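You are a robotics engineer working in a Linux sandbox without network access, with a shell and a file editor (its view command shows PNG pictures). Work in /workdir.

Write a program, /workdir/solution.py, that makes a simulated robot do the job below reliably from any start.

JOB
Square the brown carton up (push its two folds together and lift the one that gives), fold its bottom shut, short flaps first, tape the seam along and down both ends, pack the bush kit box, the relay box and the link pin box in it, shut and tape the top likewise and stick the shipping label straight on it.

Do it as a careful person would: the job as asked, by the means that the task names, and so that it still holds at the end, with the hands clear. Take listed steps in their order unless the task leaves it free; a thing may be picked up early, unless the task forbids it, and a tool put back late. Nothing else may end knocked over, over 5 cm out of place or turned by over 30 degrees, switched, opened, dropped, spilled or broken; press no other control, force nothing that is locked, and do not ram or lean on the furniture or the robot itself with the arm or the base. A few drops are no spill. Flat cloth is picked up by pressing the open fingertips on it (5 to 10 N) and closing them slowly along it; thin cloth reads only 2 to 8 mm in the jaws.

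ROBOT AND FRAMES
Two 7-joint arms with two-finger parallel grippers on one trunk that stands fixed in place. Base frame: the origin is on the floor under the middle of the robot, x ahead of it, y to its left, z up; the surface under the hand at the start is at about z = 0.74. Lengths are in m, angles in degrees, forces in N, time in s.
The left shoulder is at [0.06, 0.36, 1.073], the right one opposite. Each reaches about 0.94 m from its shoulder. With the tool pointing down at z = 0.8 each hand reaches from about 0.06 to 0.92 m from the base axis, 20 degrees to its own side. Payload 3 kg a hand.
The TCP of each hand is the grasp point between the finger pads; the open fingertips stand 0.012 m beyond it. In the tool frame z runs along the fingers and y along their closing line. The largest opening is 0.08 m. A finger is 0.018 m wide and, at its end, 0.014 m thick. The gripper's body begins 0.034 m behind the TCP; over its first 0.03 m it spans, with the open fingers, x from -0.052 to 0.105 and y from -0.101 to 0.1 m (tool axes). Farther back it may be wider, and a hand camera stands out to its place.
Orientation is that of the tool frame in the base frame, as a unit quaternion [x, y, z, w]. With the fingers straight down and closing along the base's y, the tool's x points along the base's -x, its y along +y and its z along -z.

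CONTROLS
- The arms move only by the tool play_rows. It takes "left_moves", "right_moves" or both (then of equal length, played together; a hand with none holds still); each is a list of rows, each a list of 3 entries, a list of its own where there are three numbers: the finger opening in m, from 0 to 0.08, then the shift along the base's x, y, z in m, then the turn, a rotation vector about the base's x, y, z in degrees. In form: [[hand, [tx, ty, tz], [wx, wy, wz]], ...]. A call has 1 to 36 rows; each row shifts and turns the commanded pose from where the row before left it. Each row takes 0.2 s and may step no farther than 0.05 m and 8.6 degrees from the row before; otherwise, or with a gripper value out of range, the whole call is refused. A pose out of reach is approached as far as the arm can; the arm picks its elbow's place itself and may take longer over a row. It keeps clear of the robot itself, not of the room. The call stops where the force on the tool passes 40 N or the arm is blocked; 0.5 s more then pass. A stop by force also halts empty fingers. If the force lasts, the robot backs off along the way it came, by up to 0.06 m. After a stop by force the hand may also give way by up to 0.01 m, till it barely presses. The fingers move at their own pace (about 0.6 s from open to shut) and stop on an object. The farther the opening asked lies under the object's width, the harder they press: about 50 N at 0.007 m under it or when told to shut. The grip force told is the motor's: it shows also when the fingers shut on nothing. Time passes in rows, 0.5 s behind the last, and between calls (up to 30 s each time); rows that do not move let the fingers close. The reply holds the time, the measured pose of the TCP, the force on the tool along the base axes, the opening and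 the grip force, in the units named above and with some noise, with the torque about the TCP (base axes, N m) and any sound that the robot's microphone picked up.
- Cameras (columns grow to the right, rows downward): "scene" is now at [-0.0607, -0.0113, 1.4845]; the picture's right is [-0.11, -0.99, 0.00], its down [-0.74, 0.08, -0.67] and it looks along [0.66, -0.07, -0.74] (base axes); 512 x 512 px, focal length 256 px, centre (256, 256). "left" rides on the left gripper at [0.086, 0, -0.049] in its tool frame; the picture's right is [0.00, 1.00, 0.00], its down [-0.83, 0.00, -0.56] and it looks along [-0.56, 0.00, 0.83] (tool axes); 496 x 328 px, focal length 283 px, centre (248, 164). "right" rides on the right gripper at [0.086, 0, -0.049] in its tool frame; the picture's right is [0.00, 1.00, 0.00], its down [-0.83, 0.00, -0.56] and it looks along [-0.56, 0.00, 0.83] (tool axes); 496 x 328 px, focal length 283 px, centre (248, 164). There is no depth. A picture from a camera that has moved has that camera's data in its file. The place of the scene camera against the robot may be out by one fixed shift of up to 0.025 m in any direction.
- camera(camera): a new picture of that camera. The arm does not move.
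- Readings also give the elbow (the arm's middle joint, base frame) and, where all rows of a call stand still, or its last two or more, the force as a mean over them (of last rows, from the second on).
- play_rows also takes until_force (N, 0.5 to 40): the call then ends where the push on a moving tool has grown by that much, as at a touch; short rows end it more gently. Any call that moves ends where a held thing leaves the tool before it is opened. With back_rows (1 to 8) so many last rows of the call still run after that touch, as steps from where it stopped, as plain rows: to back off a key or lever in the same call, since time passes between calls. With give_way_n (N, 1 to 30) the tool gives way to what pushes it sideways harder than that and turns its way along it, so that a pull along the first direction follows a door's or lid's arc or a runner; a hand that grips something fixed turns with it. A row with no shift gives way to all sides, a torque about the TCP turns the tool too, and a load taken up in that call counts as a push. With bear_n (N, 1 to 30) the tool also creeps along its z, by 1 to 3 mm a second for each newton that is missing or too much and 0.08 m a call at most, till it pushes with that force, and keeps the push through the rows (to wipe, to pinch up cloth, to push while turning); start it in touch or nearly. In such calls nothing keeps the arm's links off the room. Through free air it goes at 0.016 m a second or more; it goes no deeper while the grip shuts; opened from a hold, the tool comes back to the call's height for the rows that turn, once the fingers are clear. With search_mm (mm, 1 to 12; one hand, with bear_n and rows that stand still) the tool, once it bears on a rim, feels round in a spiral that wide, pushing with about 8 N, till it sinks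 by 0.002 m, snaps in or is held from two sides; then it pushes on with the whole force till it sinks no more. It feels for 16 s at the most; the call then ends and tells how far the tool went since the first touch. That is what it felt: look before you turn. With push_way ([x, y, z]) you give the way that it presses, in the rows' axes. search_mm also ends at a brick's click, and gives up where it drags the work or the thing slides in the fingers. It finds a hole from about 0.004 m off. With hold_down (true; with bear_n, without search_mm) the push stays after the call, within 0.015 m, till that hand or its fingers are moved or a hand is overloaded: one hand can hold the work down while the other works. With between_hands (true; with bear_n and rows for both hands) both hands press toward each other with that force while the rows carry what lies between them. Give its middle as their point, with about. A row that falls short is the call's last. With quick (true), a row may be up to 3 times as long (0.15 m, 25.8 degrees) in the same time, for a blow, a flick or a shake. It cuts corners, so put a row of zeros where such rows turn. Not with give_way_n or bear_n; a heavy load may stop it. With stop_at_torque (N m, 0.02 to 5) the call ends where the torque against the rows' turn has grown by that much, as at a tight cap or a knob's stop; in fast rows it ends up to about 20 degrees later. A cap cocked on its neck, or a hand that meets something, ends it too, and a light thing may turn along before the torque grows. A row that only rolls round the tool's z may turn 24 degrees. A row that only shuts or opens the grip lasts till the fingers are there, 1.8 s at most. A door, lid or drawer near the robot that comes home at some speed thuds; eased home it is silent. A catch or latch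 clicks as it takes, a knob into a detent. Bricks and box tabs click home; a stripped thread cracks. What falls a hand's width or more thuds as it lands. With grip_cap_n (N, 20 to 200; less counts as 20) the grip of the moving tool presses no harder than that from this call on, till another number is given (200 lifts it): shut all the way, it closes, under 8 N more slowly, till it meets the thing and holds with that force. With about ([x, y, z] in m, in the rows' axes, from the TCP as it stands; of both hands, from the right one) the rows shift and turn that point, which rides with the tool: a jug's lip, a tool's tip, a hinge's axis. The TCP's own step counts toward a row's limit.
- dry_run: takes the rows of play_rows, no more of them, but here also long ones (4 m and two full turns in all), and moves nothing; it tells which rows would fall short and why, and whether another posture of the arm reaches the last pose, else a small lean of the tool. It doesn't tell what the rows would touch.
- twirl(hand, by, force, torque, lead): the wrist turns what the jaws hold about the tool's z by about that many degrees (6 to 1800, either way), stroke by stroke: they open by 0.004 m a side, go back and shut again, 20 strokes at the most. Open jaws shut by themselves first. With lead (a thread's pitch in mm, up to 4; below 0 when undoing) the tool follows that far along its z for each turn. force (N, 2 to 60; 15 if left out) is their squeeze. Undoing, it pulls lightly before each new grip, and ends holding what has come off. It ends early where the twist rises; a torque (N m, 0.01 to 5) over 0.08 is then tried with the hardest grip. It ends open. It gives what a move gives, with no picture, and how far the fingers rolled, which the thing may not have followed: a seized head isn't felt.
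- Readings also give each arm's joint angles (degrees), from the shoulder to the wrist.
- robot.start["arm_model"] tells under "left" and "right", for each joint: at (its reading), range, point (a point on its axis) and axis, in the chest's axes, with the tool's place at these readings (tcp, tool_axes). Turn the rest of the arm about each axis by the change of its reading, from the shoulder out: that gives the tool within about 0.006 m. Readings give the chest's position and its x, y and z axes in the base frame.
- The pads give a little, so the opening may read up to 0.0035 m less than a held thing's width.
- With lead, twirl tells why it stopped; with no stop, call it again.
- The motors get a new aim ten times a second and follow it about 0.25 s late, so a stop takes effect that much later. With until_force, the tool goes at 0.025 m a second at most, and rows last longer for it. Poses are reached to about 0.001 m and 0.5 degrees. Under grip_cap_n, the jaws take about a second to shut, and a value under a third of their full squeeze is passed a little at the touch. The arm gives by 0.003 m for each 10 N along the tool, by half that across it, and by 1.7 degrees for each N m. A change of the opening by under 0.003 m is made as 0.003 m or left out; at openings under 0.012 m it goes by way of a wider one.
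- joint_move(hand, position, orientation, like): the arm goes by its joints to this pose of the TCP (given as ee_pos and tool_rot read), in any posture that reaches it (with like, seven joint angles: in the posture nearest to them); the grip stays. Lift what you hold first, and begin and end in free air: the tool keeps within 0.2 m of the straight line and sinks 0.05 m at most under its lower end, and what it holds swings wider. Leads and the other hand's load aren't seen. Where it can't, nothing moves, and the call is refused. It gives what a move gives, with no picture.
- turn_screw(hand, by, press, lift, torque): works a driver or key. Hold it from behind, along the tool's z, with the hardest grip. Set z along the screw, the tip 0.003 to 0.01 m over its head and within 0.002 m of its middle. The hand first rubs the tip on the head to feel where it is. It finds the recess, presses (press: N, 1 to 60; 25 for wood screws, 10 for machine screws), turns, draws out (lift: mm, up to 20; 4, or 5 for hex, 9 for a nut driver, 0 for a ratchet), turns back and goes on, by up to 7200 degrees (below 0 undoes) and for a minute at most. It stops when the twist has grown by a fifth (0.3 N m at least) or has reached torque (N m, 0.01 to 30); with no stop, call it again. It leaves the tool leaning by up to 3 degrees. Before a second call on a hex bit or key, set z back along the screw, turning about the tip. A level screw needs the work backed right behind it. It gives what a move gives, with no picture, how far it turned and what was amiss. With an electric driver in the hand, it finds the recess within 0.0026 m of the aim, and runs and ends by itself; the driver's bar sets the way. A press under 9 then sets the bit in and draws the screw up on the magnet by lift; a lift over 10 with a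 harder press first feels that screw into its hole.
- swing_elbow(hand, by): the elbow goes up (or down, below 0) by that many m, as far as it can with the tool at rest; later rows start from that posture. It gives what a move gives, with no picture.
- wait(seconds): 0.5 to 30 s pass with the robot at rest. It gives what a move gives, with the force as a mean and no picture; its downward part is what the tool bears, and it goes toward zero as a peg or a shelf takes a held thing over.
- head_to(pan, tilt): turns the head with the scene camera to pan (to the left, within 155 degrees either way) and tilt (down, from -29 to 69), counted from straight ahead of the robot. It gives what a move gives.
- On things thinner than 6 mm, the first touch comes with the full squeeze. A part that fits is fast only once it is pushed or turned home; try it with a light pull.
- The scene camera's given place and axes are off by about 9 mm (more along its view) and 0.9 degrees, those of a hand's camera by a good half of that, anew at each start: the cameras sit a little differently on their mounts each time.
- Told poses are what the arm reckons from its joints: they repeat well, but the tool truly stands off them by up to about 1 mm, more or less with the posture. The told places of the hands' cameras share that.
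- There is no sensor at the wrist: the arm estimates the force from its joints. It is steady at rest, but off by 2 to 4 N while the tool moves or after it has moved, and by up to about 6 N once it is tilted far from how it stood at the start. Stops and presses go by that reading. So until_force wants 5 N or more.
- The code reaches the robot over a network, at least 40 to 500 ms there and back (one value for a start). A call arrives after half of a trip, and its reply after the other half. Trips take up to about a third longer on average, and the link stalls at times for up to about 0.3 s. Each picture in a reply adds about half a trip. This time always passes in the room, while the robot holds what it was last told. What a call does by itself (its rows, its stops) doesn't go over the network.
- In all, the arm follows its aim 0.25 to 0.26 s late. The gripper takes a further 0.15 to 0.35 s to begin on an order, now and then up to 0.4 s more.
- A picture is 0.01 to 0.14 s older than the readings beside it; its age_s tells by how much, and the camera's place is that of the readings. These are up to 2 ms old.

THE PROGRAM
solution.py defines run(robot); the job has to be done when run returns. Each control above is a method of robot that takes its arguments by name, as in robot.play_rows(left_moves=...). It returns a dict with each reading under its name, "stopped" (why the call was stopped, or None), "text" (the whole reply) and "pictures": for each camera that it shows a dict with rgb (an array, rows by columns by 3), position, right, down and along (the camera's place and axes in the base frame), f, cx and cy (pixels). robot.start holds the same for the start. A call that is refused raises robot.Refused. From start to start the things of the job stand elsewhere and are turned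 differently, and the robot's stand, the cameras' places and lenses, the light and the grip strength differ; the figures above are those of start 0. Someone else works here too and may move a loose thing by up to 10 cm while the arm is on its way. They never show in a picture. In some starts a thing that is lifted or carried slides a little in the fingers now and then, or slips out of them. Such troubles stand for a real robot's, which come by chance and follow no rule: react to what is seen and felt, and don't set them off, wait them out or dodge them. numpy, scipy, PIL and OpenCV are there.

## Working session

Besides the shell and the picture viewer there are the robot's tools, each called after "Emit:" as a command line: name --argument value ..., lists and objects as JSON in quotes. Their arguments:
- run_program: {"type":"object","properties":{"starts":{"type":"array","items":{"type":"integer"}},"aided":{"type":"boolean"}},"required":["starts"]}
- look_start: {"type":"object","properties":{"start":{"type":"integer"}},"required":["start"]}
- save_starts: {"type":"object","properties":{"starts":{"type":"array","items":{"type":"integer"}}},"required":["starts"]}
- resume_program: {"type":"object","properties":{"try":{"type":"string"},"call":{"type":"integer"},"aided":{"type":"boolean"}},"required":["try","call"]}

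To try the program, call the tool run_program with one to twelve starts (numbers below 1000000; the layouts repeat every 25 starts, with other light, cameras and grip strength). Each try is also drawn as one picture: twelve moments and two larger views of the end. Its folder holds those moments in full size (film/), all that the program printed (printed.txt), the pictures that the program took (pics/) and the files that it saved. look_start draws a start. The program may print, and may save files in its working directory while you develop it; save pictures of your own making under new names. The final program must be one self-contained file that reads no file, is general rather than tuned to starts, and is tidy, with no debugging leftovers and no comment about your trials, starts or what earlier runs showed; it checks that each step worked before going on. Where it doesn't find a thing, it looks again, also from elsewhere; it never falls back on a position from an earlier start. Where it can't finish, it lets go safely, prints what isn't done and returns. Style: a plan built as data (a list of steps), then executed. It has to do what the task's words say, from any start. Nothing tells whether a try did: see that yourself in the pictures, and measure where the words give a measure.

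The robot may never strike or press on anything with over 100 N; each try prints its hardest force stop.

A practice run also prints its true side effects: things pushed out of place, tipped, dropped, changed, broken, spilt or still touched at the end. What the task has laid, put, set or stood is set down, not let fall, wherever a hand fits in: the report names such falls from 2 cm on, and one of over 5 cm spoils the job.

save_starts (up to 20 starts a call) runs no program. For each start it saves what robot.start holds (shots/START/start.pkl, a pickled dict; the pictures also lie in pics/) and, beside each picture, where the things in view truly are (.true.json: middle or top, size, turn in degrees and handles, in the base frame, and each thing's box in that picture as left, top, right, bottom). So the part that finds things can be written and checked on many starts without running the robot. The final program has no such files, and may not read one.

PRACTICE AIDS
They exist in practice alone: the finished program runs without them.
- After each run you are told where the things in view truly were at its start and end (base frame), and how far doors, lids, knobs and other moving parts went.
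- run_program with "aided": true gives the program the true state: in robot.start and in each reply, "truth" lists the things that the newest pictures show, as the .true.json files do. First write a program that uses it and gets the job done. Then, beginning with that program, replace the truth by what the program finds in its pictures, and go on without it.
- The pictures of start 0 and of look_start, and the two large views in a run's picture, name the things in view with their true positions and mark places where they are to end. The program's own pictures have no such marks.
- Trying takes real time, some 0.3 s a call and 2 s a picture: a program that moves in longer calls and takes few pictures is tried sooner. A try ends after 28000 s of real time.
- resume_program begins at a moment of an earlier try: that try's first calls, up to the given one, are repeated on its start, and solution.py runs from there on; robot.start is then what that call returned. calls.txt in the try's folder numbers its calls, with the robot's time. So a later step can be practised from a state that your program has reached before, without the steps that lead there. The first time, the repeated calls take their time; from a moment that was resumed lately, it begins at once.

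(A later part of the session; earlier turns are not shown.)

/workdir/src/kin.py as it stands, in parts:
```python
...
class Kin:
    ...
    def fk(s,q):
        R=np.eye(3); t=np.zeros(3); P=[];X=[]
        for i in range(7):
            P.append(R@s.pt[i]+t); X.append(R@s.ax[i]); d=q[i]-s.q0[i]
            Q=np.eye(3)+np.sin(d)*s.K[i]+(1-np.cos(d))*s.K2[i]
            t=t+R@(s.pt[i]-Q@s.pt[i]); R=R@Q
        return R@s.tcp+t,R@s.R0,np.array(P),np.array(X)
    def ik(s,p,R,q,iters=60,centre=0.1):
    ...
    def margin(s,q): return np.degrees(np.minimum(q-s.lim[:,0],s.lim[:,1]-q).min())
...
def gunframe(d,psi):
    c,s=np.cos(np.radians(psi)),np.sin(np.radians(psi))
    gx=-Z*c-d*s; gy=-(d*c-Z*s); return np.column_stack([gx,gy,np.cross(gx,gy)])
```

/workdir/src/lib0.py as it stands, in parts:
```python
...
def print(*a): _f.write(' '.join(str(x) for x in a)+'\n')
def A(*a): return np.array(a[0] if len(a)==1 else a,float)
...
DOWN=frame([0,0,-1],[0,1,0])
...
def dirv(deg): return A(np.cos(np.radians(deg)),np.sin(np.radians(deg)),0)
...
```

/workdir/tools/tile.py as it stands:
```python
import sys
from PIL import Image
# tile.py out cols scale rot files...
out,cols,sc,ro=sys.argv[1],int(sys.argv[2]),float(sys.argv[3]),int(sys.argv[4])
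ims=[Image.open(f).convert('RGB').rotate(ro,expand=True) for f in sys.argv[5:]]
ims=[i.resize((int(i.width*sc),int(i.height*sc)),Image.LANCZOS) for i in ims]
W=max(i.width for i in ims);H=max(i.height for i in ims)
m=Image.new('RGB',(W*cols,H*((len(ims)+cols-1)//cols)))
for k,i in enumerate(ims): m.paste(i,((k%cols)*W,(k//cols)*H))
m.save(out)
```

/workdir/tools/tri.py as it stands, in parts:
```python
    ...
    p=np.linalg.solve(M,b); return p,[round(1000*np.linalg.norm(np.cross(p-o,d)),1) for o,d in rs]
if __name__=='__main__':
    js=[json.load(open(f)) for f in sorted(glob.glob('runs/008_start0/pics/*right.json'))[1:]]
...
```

View /workdir/view/a.png

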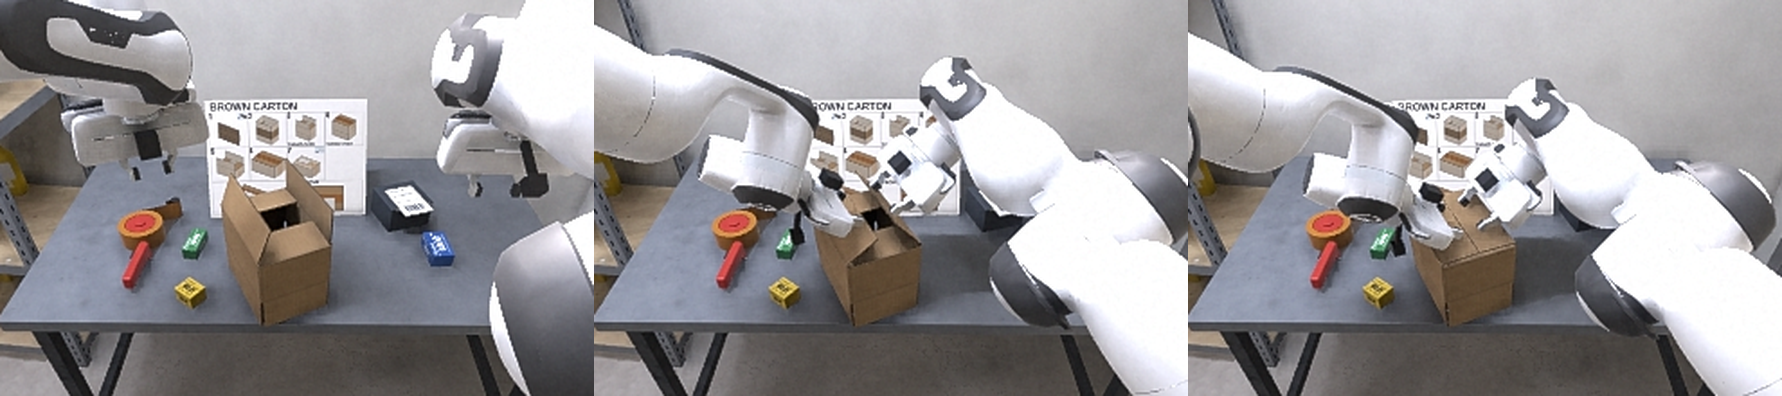

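```bash
cd /workdir; ls; ls src tools; cat src/lib0.py; cat src/kin.py
```

```text
pics
runs
shots
solution.py
src
start0
tools
view
src:
ex1.py
ex10.py
ex11.py
ex12.py
ex13.py
ex14.py
ex15.py
ex16.py
ex17.py
ex18.py
ex2.py
ex3.py
ex4.py
ex5.py
ex6.py
ex7.py
ex8.py
ex9.py
kin.py
lib0.py

tools:
L
crop.py
hand.py
k1.py
mont.py
summ.py
tile.py
tri.py
import numpy as np, time
from scipy.spatial.transform import Rotation as Rot
from PIL import Image
_f=open('log.txt','w',buffering=1)
def print(*a): _f.write(' '.join(str(x) for x in a)+'\n')
def A(*a): return np.array(a[0] if len(a)==1 else a,float)
def unit(v): v=A(v); return v/np.linalg.norm(v)
def frame(z,y):
    z=unit(z); y=A(y); y=unit(y-z*(y@z)); return np.column_stack([np.cross(y,z),y,z])
def rot(axis,deg): return Rot.from_rotvec(unit(axis)*np.radians(deg)).as_matrix()
DOWN=frame([0,0,-1],[0,1,0])
CAMP=A(0.086,0,-0.049); CAMR=np.column_stack([[0,1,0],[-0.8271,0,-0.562],[-0.562,0,0.8271]])
class Bot:
    def __init__(s,robot):
        s.ramp=False; s.r=robot; s.last=robot.start; s.truth={}
        s.grip={h:0.0 if robot.start[h+'_grasp_force']>10 else min(0.08,round(robot.start[h+'_grip_width'],3)) for h in('left','right')}
        s.note(robot.start); s.cmd={h:s.pose(h) for h in('left','right')}
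    def note(s,rep):
        s.last={**s.last,**rep}
        for t in (rep.get('truth') or []) if not isinstance(rep.get('truth'),dict) else rep['truth']['things']: s.truth[t['name']]=t
        return rep
    def pose(s,h): return A(s.last[h+'_ee_pos']),Rot.from_quat(s.last[h+'_tool_rot']).as_matrix()
    def force(s,h): return A(s.last[h+'_wrist_force'])
    def rows(s,h,way,step=0.04,turn=8,n=None):
        p,R=s.cmd[h]; out=[]
        for w in way:
            q=p if w[0] is None else A(w[0]); Q=R if w[1] is None else w[1]
            g0=s.grip[h]; g=g0 if len(w)<3 or w[2] is None else w[2]; s.grip[h]=g
            rv=Rot.from_matrix(Q@R.T).as_rotvec(degrees=True)
            k=max(1,int(np.ceil(np.linalg.norm(q-p)/step)),int(np.ceil(np.linalg.norm(rv)/turn))) if n is None else n
            out+=[[float(g0+(g-g0)*(i+1)/k if s.ramp else g),((q-p)/k).tolist(),(rv/k).tolist()] for i in range(k)]
            p,R=q,Q
        s.cmd[h]=(p,R)
        return out
    def play(s,rows,**kw):
        n=max(len(v) for v in rows.values())
        for h in rows: rows[h]=rows[h]+[[rows[h][-1][0],[0,0,0],[0,0,0]]]*(n-len(rows[h]))
        for i in range(0,n,36):
            rep=s.note(s.r.play_rows(**{h+'_moves':v[i:i+36] for h,v in rows.items()},**kw))
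            far=[k for k in rep if 'out of reach' in k]
            if far: print('FAR',far[0][:5],rep[far[0]])
            snd=[l for l in rep['text'].split('\n') if 'sound' in l or 'heard' in l]
            if snd: print('SOUND',snd)
            if rep['stopped'] or far or any(k in kw for k in('bear_n','give_way_n')):
                for h in (('left','right') if rep['stopped'] and 'limit' in rep['stopped'] else rows): s.cmd[h]=s.pose(h)
            if rep['stopped']: print('STOP',rep['stopped'][:130]); break
        return rep
    def go(s,h,*way,step=0.04,turn=8,n=None,**kw): return s.play({h:s.rows(h,way,step,turn,n)},**kw)
    def both(s,l,r,step=0.04,turn=8,n=None,**kw): return s.play({'left':s.rows('left',l,step,turn,n),'right':s.rows('right',r,step,turn,n)},**kw)
    def cam(s,c,name=None):
        rep=s.note(s.r.camera(camera=c)); p=rep['pictures'][c]
        if name: Image.fromarray(p['rgb']).save(name+'.png')
        return p
    def aim(s,eye,at,up=(0,0,1)):
        al=unit(A(at)-A(eye)); dn=A(up)-al*(al@A(up)); dn=unit(dn); C=np.column_stack([np.cross(dn,al),dn,al])
        R=C@CAMR.T; u,_,vt=np.linalg.svd(R); R=u@vt
        return A(eye)-R@CAMP,R
    def show(s,tag=''):
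        print(tag,'t=%.1f'%s.last['clock'],*[f"{h[0]}: p{np.round(s.last[h+'_ee_pos'],4).tolist()} e{np.round((s.pose(h)[0]-s.cmd[h][0])*1000).astype(int).tolist()} F{s.last[h+'_wrist_force']} g{s.last[h+'_grip_width']}/{s.last[h+'_grasp_force']}" for h in('left','right')])
    def tr(s,cam='scene',name=None,keys=('carton',)):
        s.truth={}; p=s.cam(cam,name)
        o=[]
        for n,t in s.truth.items():
            if any(k in n for k in keys):
                n=n.replace('brown carton','C').replace(' bottom flap','B').replace(' top flap','T')
                o.append(f"{n}={t['now']}" if 'now' in t else f"{n}@{t.get('centre',t.get('top'))},{t.get('yaw')},{t.get('tilt')}")
        print('   ','; '.join(sorted(o))); return p
Z=A(0,0,1)
def dirv(deg): return A(np.cos(np.radians(deg)),np.sin(np.radians(deg)),0)
def status(b,tag,q=False): print(tag,*[f"{h[0]} F{np.round(b.force(h)).astype(int).tolist()}"+(f" e{np.round((b.pose(h)[0]-b.cmd[h][0])*1000).astype(int).tolist()} q{np.round(b.last[h+'_joint angles']).astype(int).tolist()};" if q else '') for h in('left','right')])
def skew(v): return np.array([[0,-v[2],v[1]],[v[2],0,-v[0]],[-v[1],v[0],0]])
class Kin:
    def __init__(s,start,h):
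        m=start['arm_model'][h]; o=A(start['chest position'])
        s.q0=np.radians(m['at']); s.lim=np.radians(m['range']); s.pt=A(m['point'])+o
        s.ax=np.array([unit(a) for a in m['axis']]); s.K=[skew(a) for a in s.ax]; s.K2=[k@k for k in s.K]
        s.tcp=A(m['tcp'])+o; u,_,vt=np.linalg.svd(A(m['tool_axes']).T); s.R0=u@vt
    def fk(s,q):
        R=np.eye(3); t=np.zeros(3); P=[];X=[]
        for i in range(7):
            P.append(R@s.pt[i]+t); X.append(R@s.ax[i]); d=q[i]-s.q0[i]
            Q=np.eye(3)+np.sin(d)*s.K[i]+(1-np.cos(d))*s.K2[i]
            t=t+R@(s.pt[i]-Q@s.pt[i]); R=R@Q
        return R@s.tcp+t,R@s.R0,np.array(P),np.array(X)
    def ik(s,p,R,q,iters=60,centre=0.1):
        q=q.copy(); mid=s.lim.mean(1); half=(s.lim[:,1]-s.lim[:,0])/2
        for it in range(iters):
            a,B,P,X=s.fk(q); e=np.r_[p-a,0.3*Rot.from_matrix(R@B.T).as_rotvec()]
            J=np.vstack([np.cross(X,a-P).T,0.3*X.T]); Ji=J.T@np.linalg.inv(J@J.T+1e-4*np.eye(6))
            x=(q-mid)/half; g=-centre*x**5*3 if it<iters-8 else 0*x
            dq=Ji@e+(np.eye(7)-Ji@J)@g; dq*=min(1,0.3/max(1e-9,abs(dq).max()))
            q=np.clip(q+dq,s.lim[:,0],s.lim[:,1])
            if abs(dq).max()<1e-4: break
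        return q,np.linalg.norm(e)
    def margin(s,q): return np.degrees(np.minimum(q-s.lim[:,0],s.lim[:,1]-q).min())
def Q(R): return Rot.from_matrix(R).as_quat().tolist()
def jmove(b,h,p,R,like=None):
    kw={} if like is None else {'like':[float(x) for x in like]}
    rep=b.note(b.r.joint_move(hand=h,position=A(p).tolist(),orientation=Q(R),**kw)); b.cmd[h]=(A(p),R)
    if rep['stopped']: print('JSTOP',rep['stopped']); b.cmd[h]=b.pose(h)
    return rep
def gunframe(d,psi):
    c,s=np.cos(np.radians(psi)),np.sin(np.radians(psi))
    gx=-Z*c-d*s; gy=-(d*c-Z*s); return np.column_stack([gx,gy,np.cross(gx,gy)])
```

```bash
cd /workdir; cat src/ex6.py; echo ------; cat src/ex10.py; echo ------; cat src/ex17.py; echo ------; cat src/ex18.py; cat tools/L; cat tools/crop.py
```

```text
H=DOWN; GP=A(-0.05,-0.0185,0); RO=A(0.141,-0.05,0)
def gp(roller,d,psi):
    G=gunframe(d,psi); return roller+G@(GP-RO),G@H
def run(robot):
    b=Bot(robot)
    d=A(np.cos(np.radians(-7)),np.sin(np.radians(-7)),0)
    r=A(0.719,0.101,0.755+0.0125)-0.03*d
    def L(tag):
        print(tag,np.round(b.pose('left')[0],4),np.round((b.pose('left')[0]-b.cmd['left'][0])*1000),b.last['left_wrist_force'],b.last['left_ft_torque'],b.last['left_grip_width'],[l for l in b.last['text'].split('\n') if not l.startswith(('left_','right_','chest','head','clock'))])
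    b.go('left',gp(r+Z*0.02,d,-36)); L('over')
    for k in range(14):
        b.go('left',gp(r+Z*(0.006-0.002*k),d,-36),(None,None),(None,None)); L('dn%d'%k)
        if b.force('left')[2]>4: break
    r=r+Z*(0.006-0.002*k)
    b.go('left',gp(r+0.015*d,d,-36),step=0.005); L('mv')
    b.go('left',gp(r+0.03*d,d,-10),step=0.005,turn=3); L('mv')
    for k in range(3):
        b.go('left',(b.cmd['left'][0]+0.02*d,None),step=0.005); L('mv%d'%k)
    b.go('right',(b.cmd['right'][0]+Z*0.08,None,0.08))
    b.go('right',b.aim(A(0.68,-0.10,0.90),r+0.04*d)); b.tr('right','c0',keys=('gun','tape'))
    b.go('left',(b.cmd['left'][0]+Z*0.03,None),step=0.005); L('up');  b.tr('right','c1',keys=('gun','tape'))
------
u=A(np.cos(np.radians(-97)),np.sin(np.radians(-97)),0); a=np.cross(Z,u)
c=A(0.715,0.066,0.743); K=c+0.11*u-0.008*a
RL0=frame(-Z,np.cross(-Z,-u)); RR0=frame(-Z,np.cross(-Z,u))
def level(th): t=np.radians(th); return np.degrees(np.arctan2(0.15*np.sin(t),0.22+0.15*np.cos(t)))
def poses(th,ph,F,tl,tr,k,off=0):
    t,p=np.radians(th),np.radians(ph); f=-np.cos(p)*u+np.sin(p)*Z; r=np.cos(t-p)*u+np.sin(t-p)*Z
    Lf=K+0.22*f+off*r; Rf=K+(0.15-off)*r
    dg=unit(Rf-Lf); RL=rot(a,-tl)@RL0; RR=rot(a,tr)@RR0
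    return (Lf+RL@A(0.009*k,0,-0.0105*k-0.014*(1-k))+dg*F/1700,RL),(Rf+RR@A(0.009*k,0,-0.0052*k-0.014*(1-k))-dg*F/1700,RR)
def run(robot):
    b=Bot(robot)
    b.note(robot.head_to(pan=0,tilt=42))
    l,r=poses(2,0,-15,0,0,1)
    b.both([(l[0]+Z*0.1,l[1],0.04),l],[(r[0]+Z*0.1,r[1],0.04),r]); b.show('down')
    def st(tag): print(tag,*[f"{h} F {b.force(h)@u:.1f} {b.force(h)[2]:.1f} e {(b.pose(h)[0]-b.cmd[h][0])@u*1000:.1f} {(b.pose(h)[0]-b.cmd[h][0])[2]*1000:.1f};" for h in('left','right')],b.last['left_joint angles'],b.last['right_joint angles'])
    def to(th,ph,F,tl,tr,k=1,off=0,n=4,look=False):
        l,r=poses(th,ph,F,tl,tr,k,off); b.both([l],[r],n=n); st('th %d'%th)
        if look: b.tr(name='s%d'%th,keys=('left wall',))
    to(2,0,28,0,0,n=8); to(6,0,28,0,0); to(12,0,20,0,0); to(25,0,12,0,0); to(40,6,9,3,3); to(55,16,8,8,10)
    to(70,27,7,12,16); to(90,34,7,20,22); to(105,39,7,32,32,look=True); to(120,42,7,48,48,0.7,0.002); to(135,43,8,65,65,0.3,0.004,look=True)
    to(135,43,12,80,80,0,0.006,look=True)
    mid=(b.cmd['left'][0]+b.cmd['right'][0])/2; L,R=b.cmd['left'],b.cmd['right']
    def carry(Q,to,n=None):
        b.both([(to+Q@(L[0]-mid),Q@L[1])],[(to+Q@(R[0]-mid),Q@R[1])],n=n,turn=6); st('carry')
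    top=mid+Z*0.06
    carry(np.eye(3),top)
    L=(L[0],rot(a,-10)@L[1]); R=(R[0],rot(a,10)@R[1])
    carry(rot(-u,45),top+A(0.03,0,0)); b.tr(name='r45',keys=('left wall','brown carton@'))
    carry(rot(-u,90),top+A(0.06,0,0)); b.tr(name='r90')
    carry(rot(-u,90),A(top[0]+0.06,top[1],0.74+0.125+0.008+0.002)); b.tr(name='d')
    for k in range(4):
        b.both([(b.cmd['left'][0]-0.025*u,None)],[(b.cmd['right'][0]+0.025*u,None)],step=0.01); st('rel'); b.tr(name='e%d'%k,keys=('left wall',))
    b.both([(b.cmd['left'][0]+0.2*Z,None)],[(b.cmd['right'][0]+0.2*Z,None)]); b.tr(name='end')
------
def run(robot):
    b=Bot(robot)
    u=dirv(-86); v=np.cross(Z,u); C=A(0.692,0.0445,0.9175)
    K=('bottom flap','left wall','front top','back top')
    def hand(s,k,a,bb,depth,tilt=15):
        # a,bb: (lateral,height) of the two finger centres from the long flap's hinge
        e=u*s; m=v*k; H=C-e*0.11-m*0.0755+e*depth
        Pa=H+m*a[0]+Z*a[1]; Pb=H+m*bb[0]+Z*bb[1]; L=np.linalg.norm(Pb-Pa); y=(Pb-Pa)/L
        up=np.cross(y,e); up*=np.sign(up[2]+1e-9*(up@m)); t=np.radians(tilt)
        z=e*np.cos(t)-up*np.sin(t); x=(up*np.cos(t)+e*np.sin(t))*(-k)
        return (Pa+Pb)/2-z*0.006,np.column_stack([x,np.cross(z,x),z]),float(np.clip(L-0.014,0,0.08))
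    def to(tag,k,a,bb,depth,look=True,tilt=15,**kw):
        b.both([hand(1,k,a,bb,depth,tilt)],[hand(-1,k,a,bb,depth,tilt)],**{'step':0.008,'turn':4,**kw}); status(b,tag)
        if look: b.tr(name=tag+'_%d'%k,keys=K)
    def B(g,r=0.058): g=np.radians(g); return A(r*np.sin(g)-0.011*np.cos(g),r*np.cos(g)+0.011*np.sin(g))
    D=A(-0.081,0.047); dp=0.024; k=1
    a=A(0.058,0.13); to('up',k,a,a+D,-0.06,False,step=0.04,turn=8)
    a=A(0.058,0.055); to('pre',k,a,a+D,-0.025,False,step=0.03); b.ramp=True
    for h,dd in((0.05,0.012),(0.032,dp),(0.005,dp)):
        a=A(0.058,h); to('s%d'%(h*1000),k,a,a+D,dd,h<0.01)
    for g in(0,20,40,55,65): to('g%d'%g,k,a,B(g),dp,g>10,turn=2)
    to('rel',k,a,B(40),dp,False,turn=2);to('rel',k,a,B(15),dp,False,turn=2)
    a=A(0.058,0.022); to('lift',k,a,B(15),dp)
    to('out',k,a,B(15),-0.05,step=0.02); b.ramp=False
    b.both([(b.cmd['left'][0]+Z*0.15,None)],[(b.cmd['right'][0]+Z*0.15,None)]); b.tr()
    C=A(b.truth['brown carton inside']['top']); C[2]=0.916
    R=frame(-Z,np.cross(-Z,-u))
    b.both([(C+v*0.0765+Z*0.13,R,0.04)],[(A(0.55,-0.3,1.1),DOWN)])
    b.go('left',(C+v*0.0765+Z*0.055,None)); b.go('left',(None,None,0.0)); b.show('pinch')
    C2=A(0.70,0.06,0.916); way=[]
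    for f in np.linspace(0,1,10)[1:]:
        Q=rot(Z,-69*f); way.append((C+(C2-C)*f+Q@v*0.0765+Z*0.056,Q@R))
    b.go('left',*way); status(b,'turned',1); b.go('left',(None,None,0.04)); b.go('left',(b.cmd['left'][0]+Z*0.07,None),(A(0.6,0.25,1.1),None)); b.tr(name='t')
    d=dirv(25); n=dirv(115); be=np.radians(55)
    def pose(s,ang,r):
        m=-n*s
        z=m*np.sin(be)-Z*np.cos(be); x=-m*np.cos(be)-Z*np.sin(be); R=np.column_stack([x,np.cross(z,x),z])
        t=np.radians(ang); e=m*np.sin(t)+Z*np.cos(t); o=-m*np.cos(t)+Z*np.sin(t)
        tip=C2+Z*0.002-m*0.076+e*r+o*0.002
        return tip-z*0.012+x*0.009*np.clip((35-ang)/10,-1,1),R,0.08
    l,r=pose(1,-15,0.06),pose(-1,-15,0.06)
    b.both([(l[0]+Z*0.10+n*0.06,l[1],0.08)],[(r[0]+Z*0.10-n*0.06,r[1],0.08)]);b.both([l],[r]); status(b,'pre',1)
    def to(a1,a2,r,look=True):
        b.both([pose(1,a1,r)],[pose(-1,a2,r)],step=0.01); status(b,'a%d'%a1)
        if look: b.tr(name='a%d'%a1,keys=K)
    for a1,a2,r in((28,0,0.06),(42,25,0.06),(55,50,0.055),(72,72,0.05),(92,92,0.05)): to(a1,a2,r)
------
def run(robot):
    b=Bot(robot)
    u=dirv(-86); v=np.cross(Z,u); C=A(0.692,0.0445,0.9175)
    K=('bottom flap','left wall','front top','back top')
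    C=A(0.7065,0.0455,0.916); u=dirv(-85.4); v=np.cross(Z,u)
    R=frame(-Z,np.cross(-Z,-u))
    b.both([(C+v*0.0765+Z*0.13,R,0.04)],[(A(0.55,-0.3,1.1),DOWN)])
    b.go('left',(C+v*0.0765+Z*0.055,None)); b.go('left',(None,None,0.0)); b.show('pinch')
    C2=A(0.70,0.06,0.916); way=[]
    for f in np.linspace(0,1,10)[1:]:
        Q=rot(Z,-69*f); way.append((C+(C2-C)*f+Q@v*0.0765+Z*0.056,Q@R))
    b.go('left',*way); status(b,'turned',1); b.go('left',(None,None,0.04)); b.go('left',(b.cmd['left'][0]+Z*0.07,None),(A(0.6,0.25,1.1),None)); b.tr(name='t')
    d=dirv(25); n=dirv(115); be=np.radians(55)
    def pose(s,ang,r):
        m=-n*s
        z=m*np.sin(be)-Z*np.cos(be); x=-m*np.cos(be)-Z*np.sin(be); R=np.column_stack([x,np.cross(z,x),z])
        t=np.radians(ang); e=m*np.sin(t)+Z*np.cos(t); o=-m*np.cos(t)+Z*np.sin(t)
        tip=C2+Z*0.002-m*0.076+e*r+o*0.002
        return tip-z*0.012+x*0.009*np.clip((35-ang)/10,-1,1),R,0.08
    l,r=pose(1,-15,0.06),pose(-1,-15,0.06)
    b.both([(l[0]+Z*0.10+n*0.06,l[1],0.08)],[(r[0]+Z*0.10-n*0.06,r[1],0.08)]);b.both([l],[r]); status(b,'pre',1)
    def to(a1,a2,r,look=True):
        b.both([pose(1,a1,r)],[pose(-1,a2,r)],step=0.01); status(b,'a%d'%a1)
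        if look: b.tr(name='a%d'%a1,keys=K)
    for a1,a2,r in((28,0,0.06),(42,25,0.06),(55,50,0.055),(72,72,0.05),(92,92,0.05)): to(a1,a2,r)
#!/bin/bash
d=$(ls -d /workdir/runs/*/ | tail -1); echo $d; cut -c1-${W:-230} $d/log.txt | tail -${1:-60}
import sys
from PIL import Image
# crop.py out cols scale l t r b files...
out,cols,sc=sys.argv[1],int(sys.argv[2]),float(sys.argv[3]); box=tuple(map(int,sys.argv[4:8]))
ims=[Image.open(f).convert('RGB').crop(box) for f in sys.argv[8:]]
ims=[i.resize((int(i.width*sc),int(i.height*sc)),Image.LANCZOS) for i in ims]
W=max(i.width for i in ims);H=max(i.height for i in ims)
m=Image.new('RGB',(W*cols,H*((len(ims)+cols-1)//cols)))
for k,i in enumerate(ims): m.paste(i,((k%cols)*W,(k//cols)*H))
m.save(out)
```

View /workdir/start0/pics/000_scene.png

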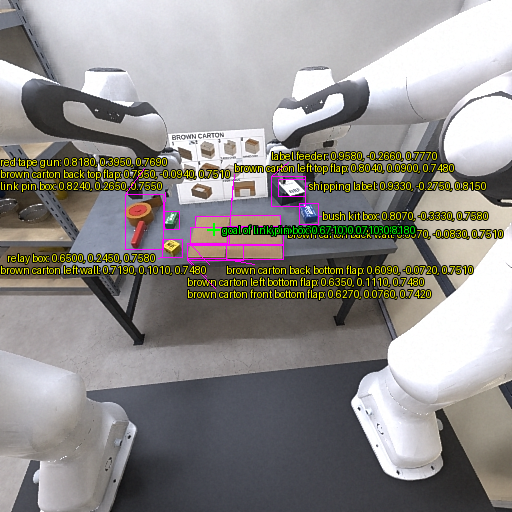

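```bash
cd /workdir; cat src/ex5.py; cat tools/k1.py; ls runs; ls runs/027_start0 runs/027_start0/pics; python3 -c "
import json;d=json.load(open('shots/0/pics/000_scene.true.json')) if __import__('os').path.exists('shots/0/pics/000_scene.true.json') else None
print(json.dumps(d)[:5000])"; ls shots/0 shots/0/*
```

```text
H=DOWN; GP=A(-0.05,-0.0185,0); RO=A(0.141,-0.05,0)
def gp(roller,d,psi):
    G=gunframe(d,psi); return roller+G@(GP-RO),G@H
def run(robot):
    b=Bot(robot); K=Kin(robot.start,'left')
    b.note(robot.head_to(pan=0,tilt=42))
    G=rot(Z,-4); c=A(0.818,0.395,0.769)
    p=c+G@GP; R=G@H
    b.go('left',(p+Z*0.15,R,0.06))
    b.go('left',(p,R),step=0.02); b.go('left',(p,R,0.0),n=5); b.show('grip')
    b.go('left',(p+Z*0.3,R),step=0.03)
    d=A(np.cos(np.radians(20)),np.sin(np.radians(20)),0); r0=A(0.645,0.04,0.753+0.0125)
    p2,R2=gp(r0+Z*0.15,d,10)
    q,e=K.ik(p2,R2,np.radians([10,40,20,100,120,55,30])); print(np.degrees(q).round(),e)
    jmove(b,'left',p2,R2,np.degrees(q)); print(b.last['left_joint angles']); b.show('over')
    RR=frame(-Z,np.cross(-Z,A(-1,0,0)))
    b.go('right',(A(0.70,-0.11,0.85),RR,0.0),(A(0.70,-0.11,0.770),RR))
    b.go('right',(None,None),n=5,bear_n=15,hold_down=True); b.show('hold')
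    b.go('left',gp(r0+Z*0.012,d,10)); b.note(robot.wait(seconds=1)); b.show('near'); print(b.last['left_ft_torque'])
    def L(tag):
        print(tag,np.round(b.pose('left')[0],4),np.round((b.pose('left')[0]-b.cmd['left'][0])*1000),b.last['left_wrist_force'],b.last['left_ft_torque'],b.last['left_grip_width'])
    for k in range(14):
        b.go('left',gp(r0+Z*(0.008-0.002*k),d,10),(None,None),(None,None)); L('dn%d'%k)
        if b.force('left')[2]>3: break
    b.tr('scene','s0',keys=('gun',))
    for k in range(5):
        b.go('left',(b.cmd['left'][0]+0.02*d,None),step=0.005); L('mv%d'%k)
    b.tr('scene','s1',keys=('gun','tape')); print(b.last['left_joint angles'])
import pickle,builtins
exec(open('src/lib0.py').read().replace("open('log.txt','w',buffering=1)","__import__('sys').stdout")); exec(open('src/kin.py').read())
st=pickle.load(open('shots/0/start.pkl','rb')); K=Kin(st,'left')
def gun(roller,d,psi,H):  # d travel direction; psi: handle lean toward d
    gx=-Z*np.cos(np.radians(psi))-d*np.sin(np.radians(psi)); gy=-(d*np.cos(np.radians(psi))-Z*np.sin(np.radians(psi)))
    G=np.column_stack([gx,gy,np.cross(gx,gy)]); return roller+G@A(-0.21,0.0315,0),G@H
rng=np.random.default_rng(0)
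for flip,tilt in((180,0),(180,20),(0,15)):
  H=rot([0,1,0],-tilt)@rot(Z,flip)@DOWN
  for ang in (120,90,70,50,30,10):
    d=A(np.cos(np.radians(ang)),np.sin(np.radians(ang)),0); c=A(0.70,0.05,0.87)
    path=[(c-0.1225*d-0.05*Z,-30),(c-0.1225*d+0.0125*Z,-30),(c-0.06*d+0.0125*Z,-20),(c+0.0125*Z,0),(c+0.06*d+0.0125*Z,25),(c+0.1225*d+0.0125*Z,50),(c+0.1225*d-0.06*Z,50)]
    res=[]
    for t in range(16):
        q=rng.uniform(K.lim[:,0],K.lim[:,1])*0.8; Q=[];ok=True
        for r,psi in path:
            q,e=K.ik(*gun(r,d,psi,H),q,iters=100 if not Q else 25); Q.append(q); ok&=e<2e-3
            if not ok: break
        if ok and min(K.fk(q)[2][3][2] for q in Q)>0.95: res.append((min(K.margin(q) for q in Q),np.degrees(abs(np.diff(Q,axis=0)).max()),np.degrees(Q[0]).round(),np.degrees(Q[-1]).round(),K.fk(Q[0])[2][3].round(2)))
    res.sort(key=lambda r:-r[0]); print(flip,tilt,ang,len(res),*([round(res[0][0]),round(res[0][1]),*res[0][2:]] if res else []))
003_start0
004_start0
005_start0
006_start0
007_start0
008_start0
009_start0
010_start0
011_start0
012_start0
013_start0
014_start0
015_start0
016_start0
017_start0
018_start0
019_start0
020_start0
021_start0
022_start0
023_start0
024_start0
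025_start0
026_start0
027_start0
runs/027_start0:
a28.png
a42.png
a55.png
a72.png
a92.png
calls.txt
film
film.png
log.txt
pics
printed.txt
solution.py
t.png

runs/027_start0/pics:
075_scene.json
075_scene.png
084_scene.json
084_scene.png
089_scene.json
089_scene.png
091_scene.json
091_scene.png
093_scene.json
093_scene.png
095_scene.json
095_scene.png
097_scene.json
097_scene.png
{"time_s": 0.0, "things": [{"name": "bush kit box", "centre": [0.807, -0.333, 0.758], "size": [0.09, 0.052, 0.036], "yaw": 5.0, "tilt": 0, "foot_top_z": [0.74, 0.776], "box": [299, 203, 318, 224]}, {"name": "brown carton inside", "top": [0.671, 0.071, 0.818], "size": [0.208, 0.138], "yaw": -97.0}, {"name": "relay box", "centre": [0.65, 0.245, 0.758], "size": [0.05, 0.044, 0.036], "yaw": -128.0, "tilt": 0, "foot_top_z": [0.74, 0.776], "box": [162, 239, 182, 257]}, {"name": "link pin box", "centre": [0.824, 0.265, 0.755], "size": [0.085, 0.036, 0.03], "yaw": -10.0, "tilt": 0, "foot_top_z": [0.74, 0.77], "box": [164, 211, 179, 229]}, {"name": "shipping label", "centre": [0.933, -0.275, 0.815], "size": [0.076, 0.114, 0.0], "yaw": -71.0, "tilt": 0, "foot_top_z": [0.814, 0.816], "box": [278, 179, 305, 196]}, {"name": "brown carton back bottom flap", "centre": [0.609, -0.072, 0.751], "handles": [[0.575, -0.104, 0.751]], "moves": "turns", "axis": [-0.12, -0.99, 0.0], "pivot": [0.647, -0.077, 0.751], "now": 0.0, "shut_open": [90.0, 0.0], "box": [226, 244, 283, 259]}, {"name": "brown carton back wall", "centre": [0.697, -0.083, 0.751], "moves": "turns", "axis": [-0.99, 0.12, 0.0], "pivot": [0.684, -0.192, 0.749], "now": 178.0, "shut_open": [90.0, 0.0], "box": [227, 226, 283, 245]}, {"name": "brown carton left bottom flap", "centre": [0.635, 0.111, 0.748], "handles": [[0.603, 0.091, 0.749]], "moves": "turns",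 "axis": [-0.12, -0.99, 0.03], "pivot": [0.673, 0.106, 0.748], "now": 0.0, "shut_open": [90.0, 0.0], "box": [187, 243, 226, 258]}, {"name": "brown carton back top flap", "centre": [0.785, -0.094, 0.751], "handles": [[0.815, -0.097, 0.751]], "moves": "turns", "axis": [0.12, 0.99, 0.0], "pivot": [0.747, -0.089, 0.751], "now": 0.0, "shut_open": [90.0, 0.0], "box": [230, 215, 280, 227]}, {"name": "brown carton front bottom flap", "centre": [0.627, 0.076, 0.742], "handles": [[0.602, 0.115, 0.742]], "moves": "turns", "axis": [0.12, 0.99, 0.0], "pivot": [0.665, 0.072, 0.742], "now": 0.0, "shut_open": [90.0, 0.0], "box": [187, 245, 243, 260]}, {"name": "brown carton left wall", "centre": [0.719, 0.101, 0.748], "moves": "turns", "axis": [-0.99, 0.12, 0.0], "pivot": [0.71, 0.026, 0.749], "now": 2.0, "shut_open": [90.0, 0.0], "box": [190, 227, 229, 244]}, {"name": "brown carton left top flap", "centre": [0.804, 0.09, 0.748], "handles": [[0.833, 0.087, 0.748]], "moves": "turns", "axis": [0.12, 0.99, -0.03], "pivot": [0.766, 0.095, 0.748], "now": 0.0, "shut_open": [90.0, 0.0], "box": [195, 216, 230, 227]}, {"name": "brown carton front top flap", "centre": [0.803, 0.055, 0.742], "handles": [[0.833, 0.052, 0.742]], "moves": "turns", "axis": [-0.12, -0.99, 0.0], "pivot": [0.765, 0.06, 0.742], "now": 0.0, "shut_open": [90.0, 0.0]}, {"name": "label feeder", "centre": [0.958, -0.266, 0.777], "size": [0.12, 0.118, 0.075], "yaw": -71.0, "tilt": 0, "foot_top_z": [0.74, 0.815], "box": [271, 176, 305, 206]}, {"name": "red tape gun", "centre": [0.818, 0.395, 0.769], "size": [0.307, 0.125, 0.058], "yaw": -4.0, "tilt": 0, "foot_top_z": [0.74, 0.798], "handles": [[0.724, 0.383, 0.769]], "box": [125, 194, 163, 249]}]}
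shots/0/start.pkl

shots/0:
pics
start.pkl

shots/0/pics:
000_left.json
000_left.png
000_left.true.json
000_right.json
000_right.png
000_right.true.json
000_scene.json
000_scene.png
000_scene.true.json
```

```bash
cd /workdir; tail -25 runs/027_start0/calls.txt | cut -c1-150; python3 tools/crop.py view/a.png 1 3 110 110 400 330 runs/027_start0/a92.png; ls view; ls runs/00[3-9]*/*.png | head -60
```

```text
54 66.7 s play_rows
55 66.8 s camera
56 68.4 s play_rows
57 68.5 s camera
58 70.1 s play_rows
59 70.2 s camera
60 73.8 s play_rows
61 75.0 s play_rows
62 76.4 s play_rows
63 79.0 s play_rows
64 80.5 s play_rows
65 83.8 s play_rows
66 84.0 s camera
67 88.6 s play_rows
68 90.7 s play_rows
69 92.3 s play_rows
70 92.4 s camera
71 93.8 s play_rows
72 93.9 s camera
73 95.3 s play_rows
74 95.4 s camera
75 96.8 s play_rows
76 96.9 s camera
77 98.1 s play_rows
78 98.2 s camera
a.png
b.png
m.png
runs/003_start0/board0.png
runs/003_start0/board1.png
runs/003_start0/board2.png
runs/003_start0/feed0.png
runs/003_start0/feed1.png
runs/003_start0/film.png
runs/003_start0/gun0.png
runs/003_start0/gun1.png
runs/003_start0/gun2.png
runs/004_start0/film.png
runs/005_start0/film.png
runs/006_start0/film.png
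runs/007_start0/film.png
runs/008_start0/film.png
runs/008_start0/g0.png
runs/008_start0/g1.png
runs/008_start0/g2.png
runs/008_start0/t0.png
runs/008_start0/t1.png
runs/008_start0/t2.png
runs/008_start0/t2b.png
runs/008_start0/t3.png
runs/009_start0/film.png
runs/009_start0/g1.png
runs/009_start0/g2.png
runs/009_start0/r0.png
```

View /workdir/view/a.png

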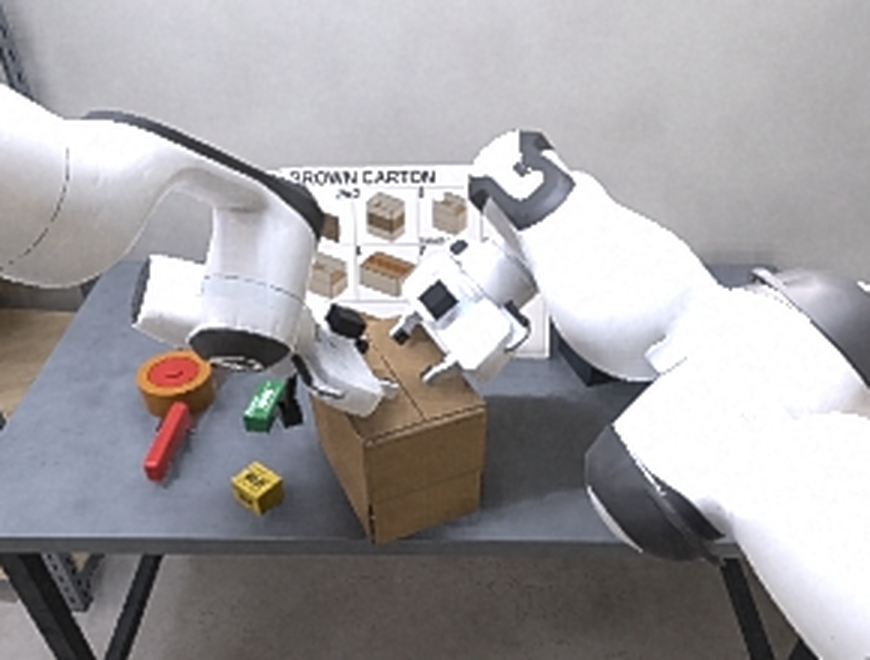

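```bash
cd /workdir; python3 tools/tile.py view/a.png 2 1.3 180 runs/003_start0/board0.png runs/003_start0/board1.png runs/003_start0/gun0.png runs/003_start0/gun1.png
```

```text
(no output)
```

View /workdir/view/a.png

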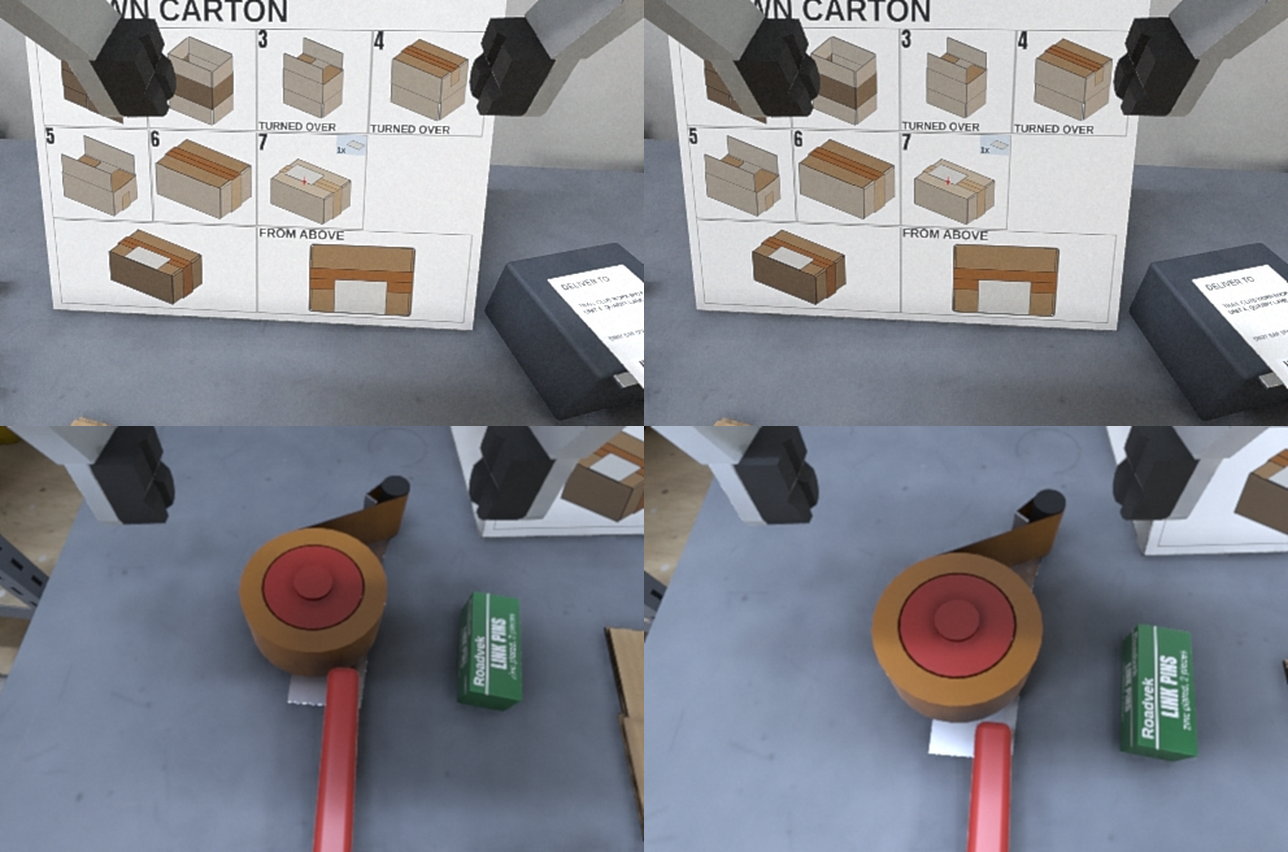

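```bash
cd /workdir; cat >> src/kin.py <<'EOF'
def tool(heading,tilt,cam=1):
    h=dirv(heading); t=np.radians(tilt); z=h*np.sin(t)-Z*np.cos(t); x=cam*(h*np.cos(t)+Z*np.sin(t))
    return np.column_stack([x,np.cross(z,x),z])
GP=A(-0.06,-0.0185,0.003); RO=A(0.141,-0.05,0)
def gp(roller,d,psi):
    G=gunframe(d,psi); return roller+G@(GP-RO),G@DOWN
def extra(b): return [l for l in b.last['text'].split('\n') if not l.startswith(('left_','right_','chest','head','clock'))]
EOF
cat > tools/k2.py <<'EOF'
import pickle
exec(open('src/lib0.py').read().replace("open('log.txt','w',buffering=1)","__import__('sys').stdout")); exec(open('src/kin.py').read())
st=pickle.load(open('shots/0/start.pkl','rb')); K={h:Kin(st,h) for h in('left','right')}
rng=np.random.default_rng(0)
def best(h,p,R,n=12):
    res=[]
    for t in range(n):
        q=K[h].q0+rng.normal(0,0.6,7)*(t>0); q[6]=rng.uniform(-3.5,2); q,e=K[h].ik(p,R,np.clip(q,K[h].lim[:,0],K[h].lim[:,1]),100)
        if e<2e-3 and K[h].fk(q)[2][3][2]>1.0: res.append((K[h].margin(q),q))
    res.sort(key=lambda r:-r[0])
    return (round(res[0][0]),np.degrees(res[0][1]).round().astype(int).tolist()) if res else None
if __name__=='__main__':
    C=A(0.699,0.067,0.92); d=dirv(25)
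    for s in (0.04,0.07):
      for hd,t in((60,45),(60,30),(45,30),(80,45),(80,60),(60,60)):
        R=tool(hd,t); print(s,hd,t,best('right',C+d*s-R[:,2]*0.012,R))
EOF
python3 tools/k2.py
```

```text
0.04 60 45 (27, [-17, 72, 64, 86, -69, 22, -180])
0.04 60 30 (26, [-13, 69, 66, 80, -63, 42, -183])
0.04 45 30 (38, [-8, 61, 55, 82, -62, 36, -163])
0.04 80 45 (38, [48, 49, -28, 79, 80, 51, 81])
0.04 80 60 (53, [30, 46, -4, 82, 86, 46, 64])
0.04 60 60 (44, [11, 47, 30, 86, 91, 11, 56])
0.07 60 45 (24, [-13, 75, 65, 78, -65, 25, -185])
0.07 60 30 (21, [-7, 73, 65, 69, -60, 45, -188])
0.07 45 30 (34, [-3, 65, 54, 72, -59, 38, -168])
0.07 80 45 (33, [44, 55, -25, 69, 77, 52, 86])
0.07 80 60 (47, [24, 52, 4, 73, 78, 43, 70])
0.07 60 60 (50, [24, 49, 13, 78, 91, 18, 66])
```

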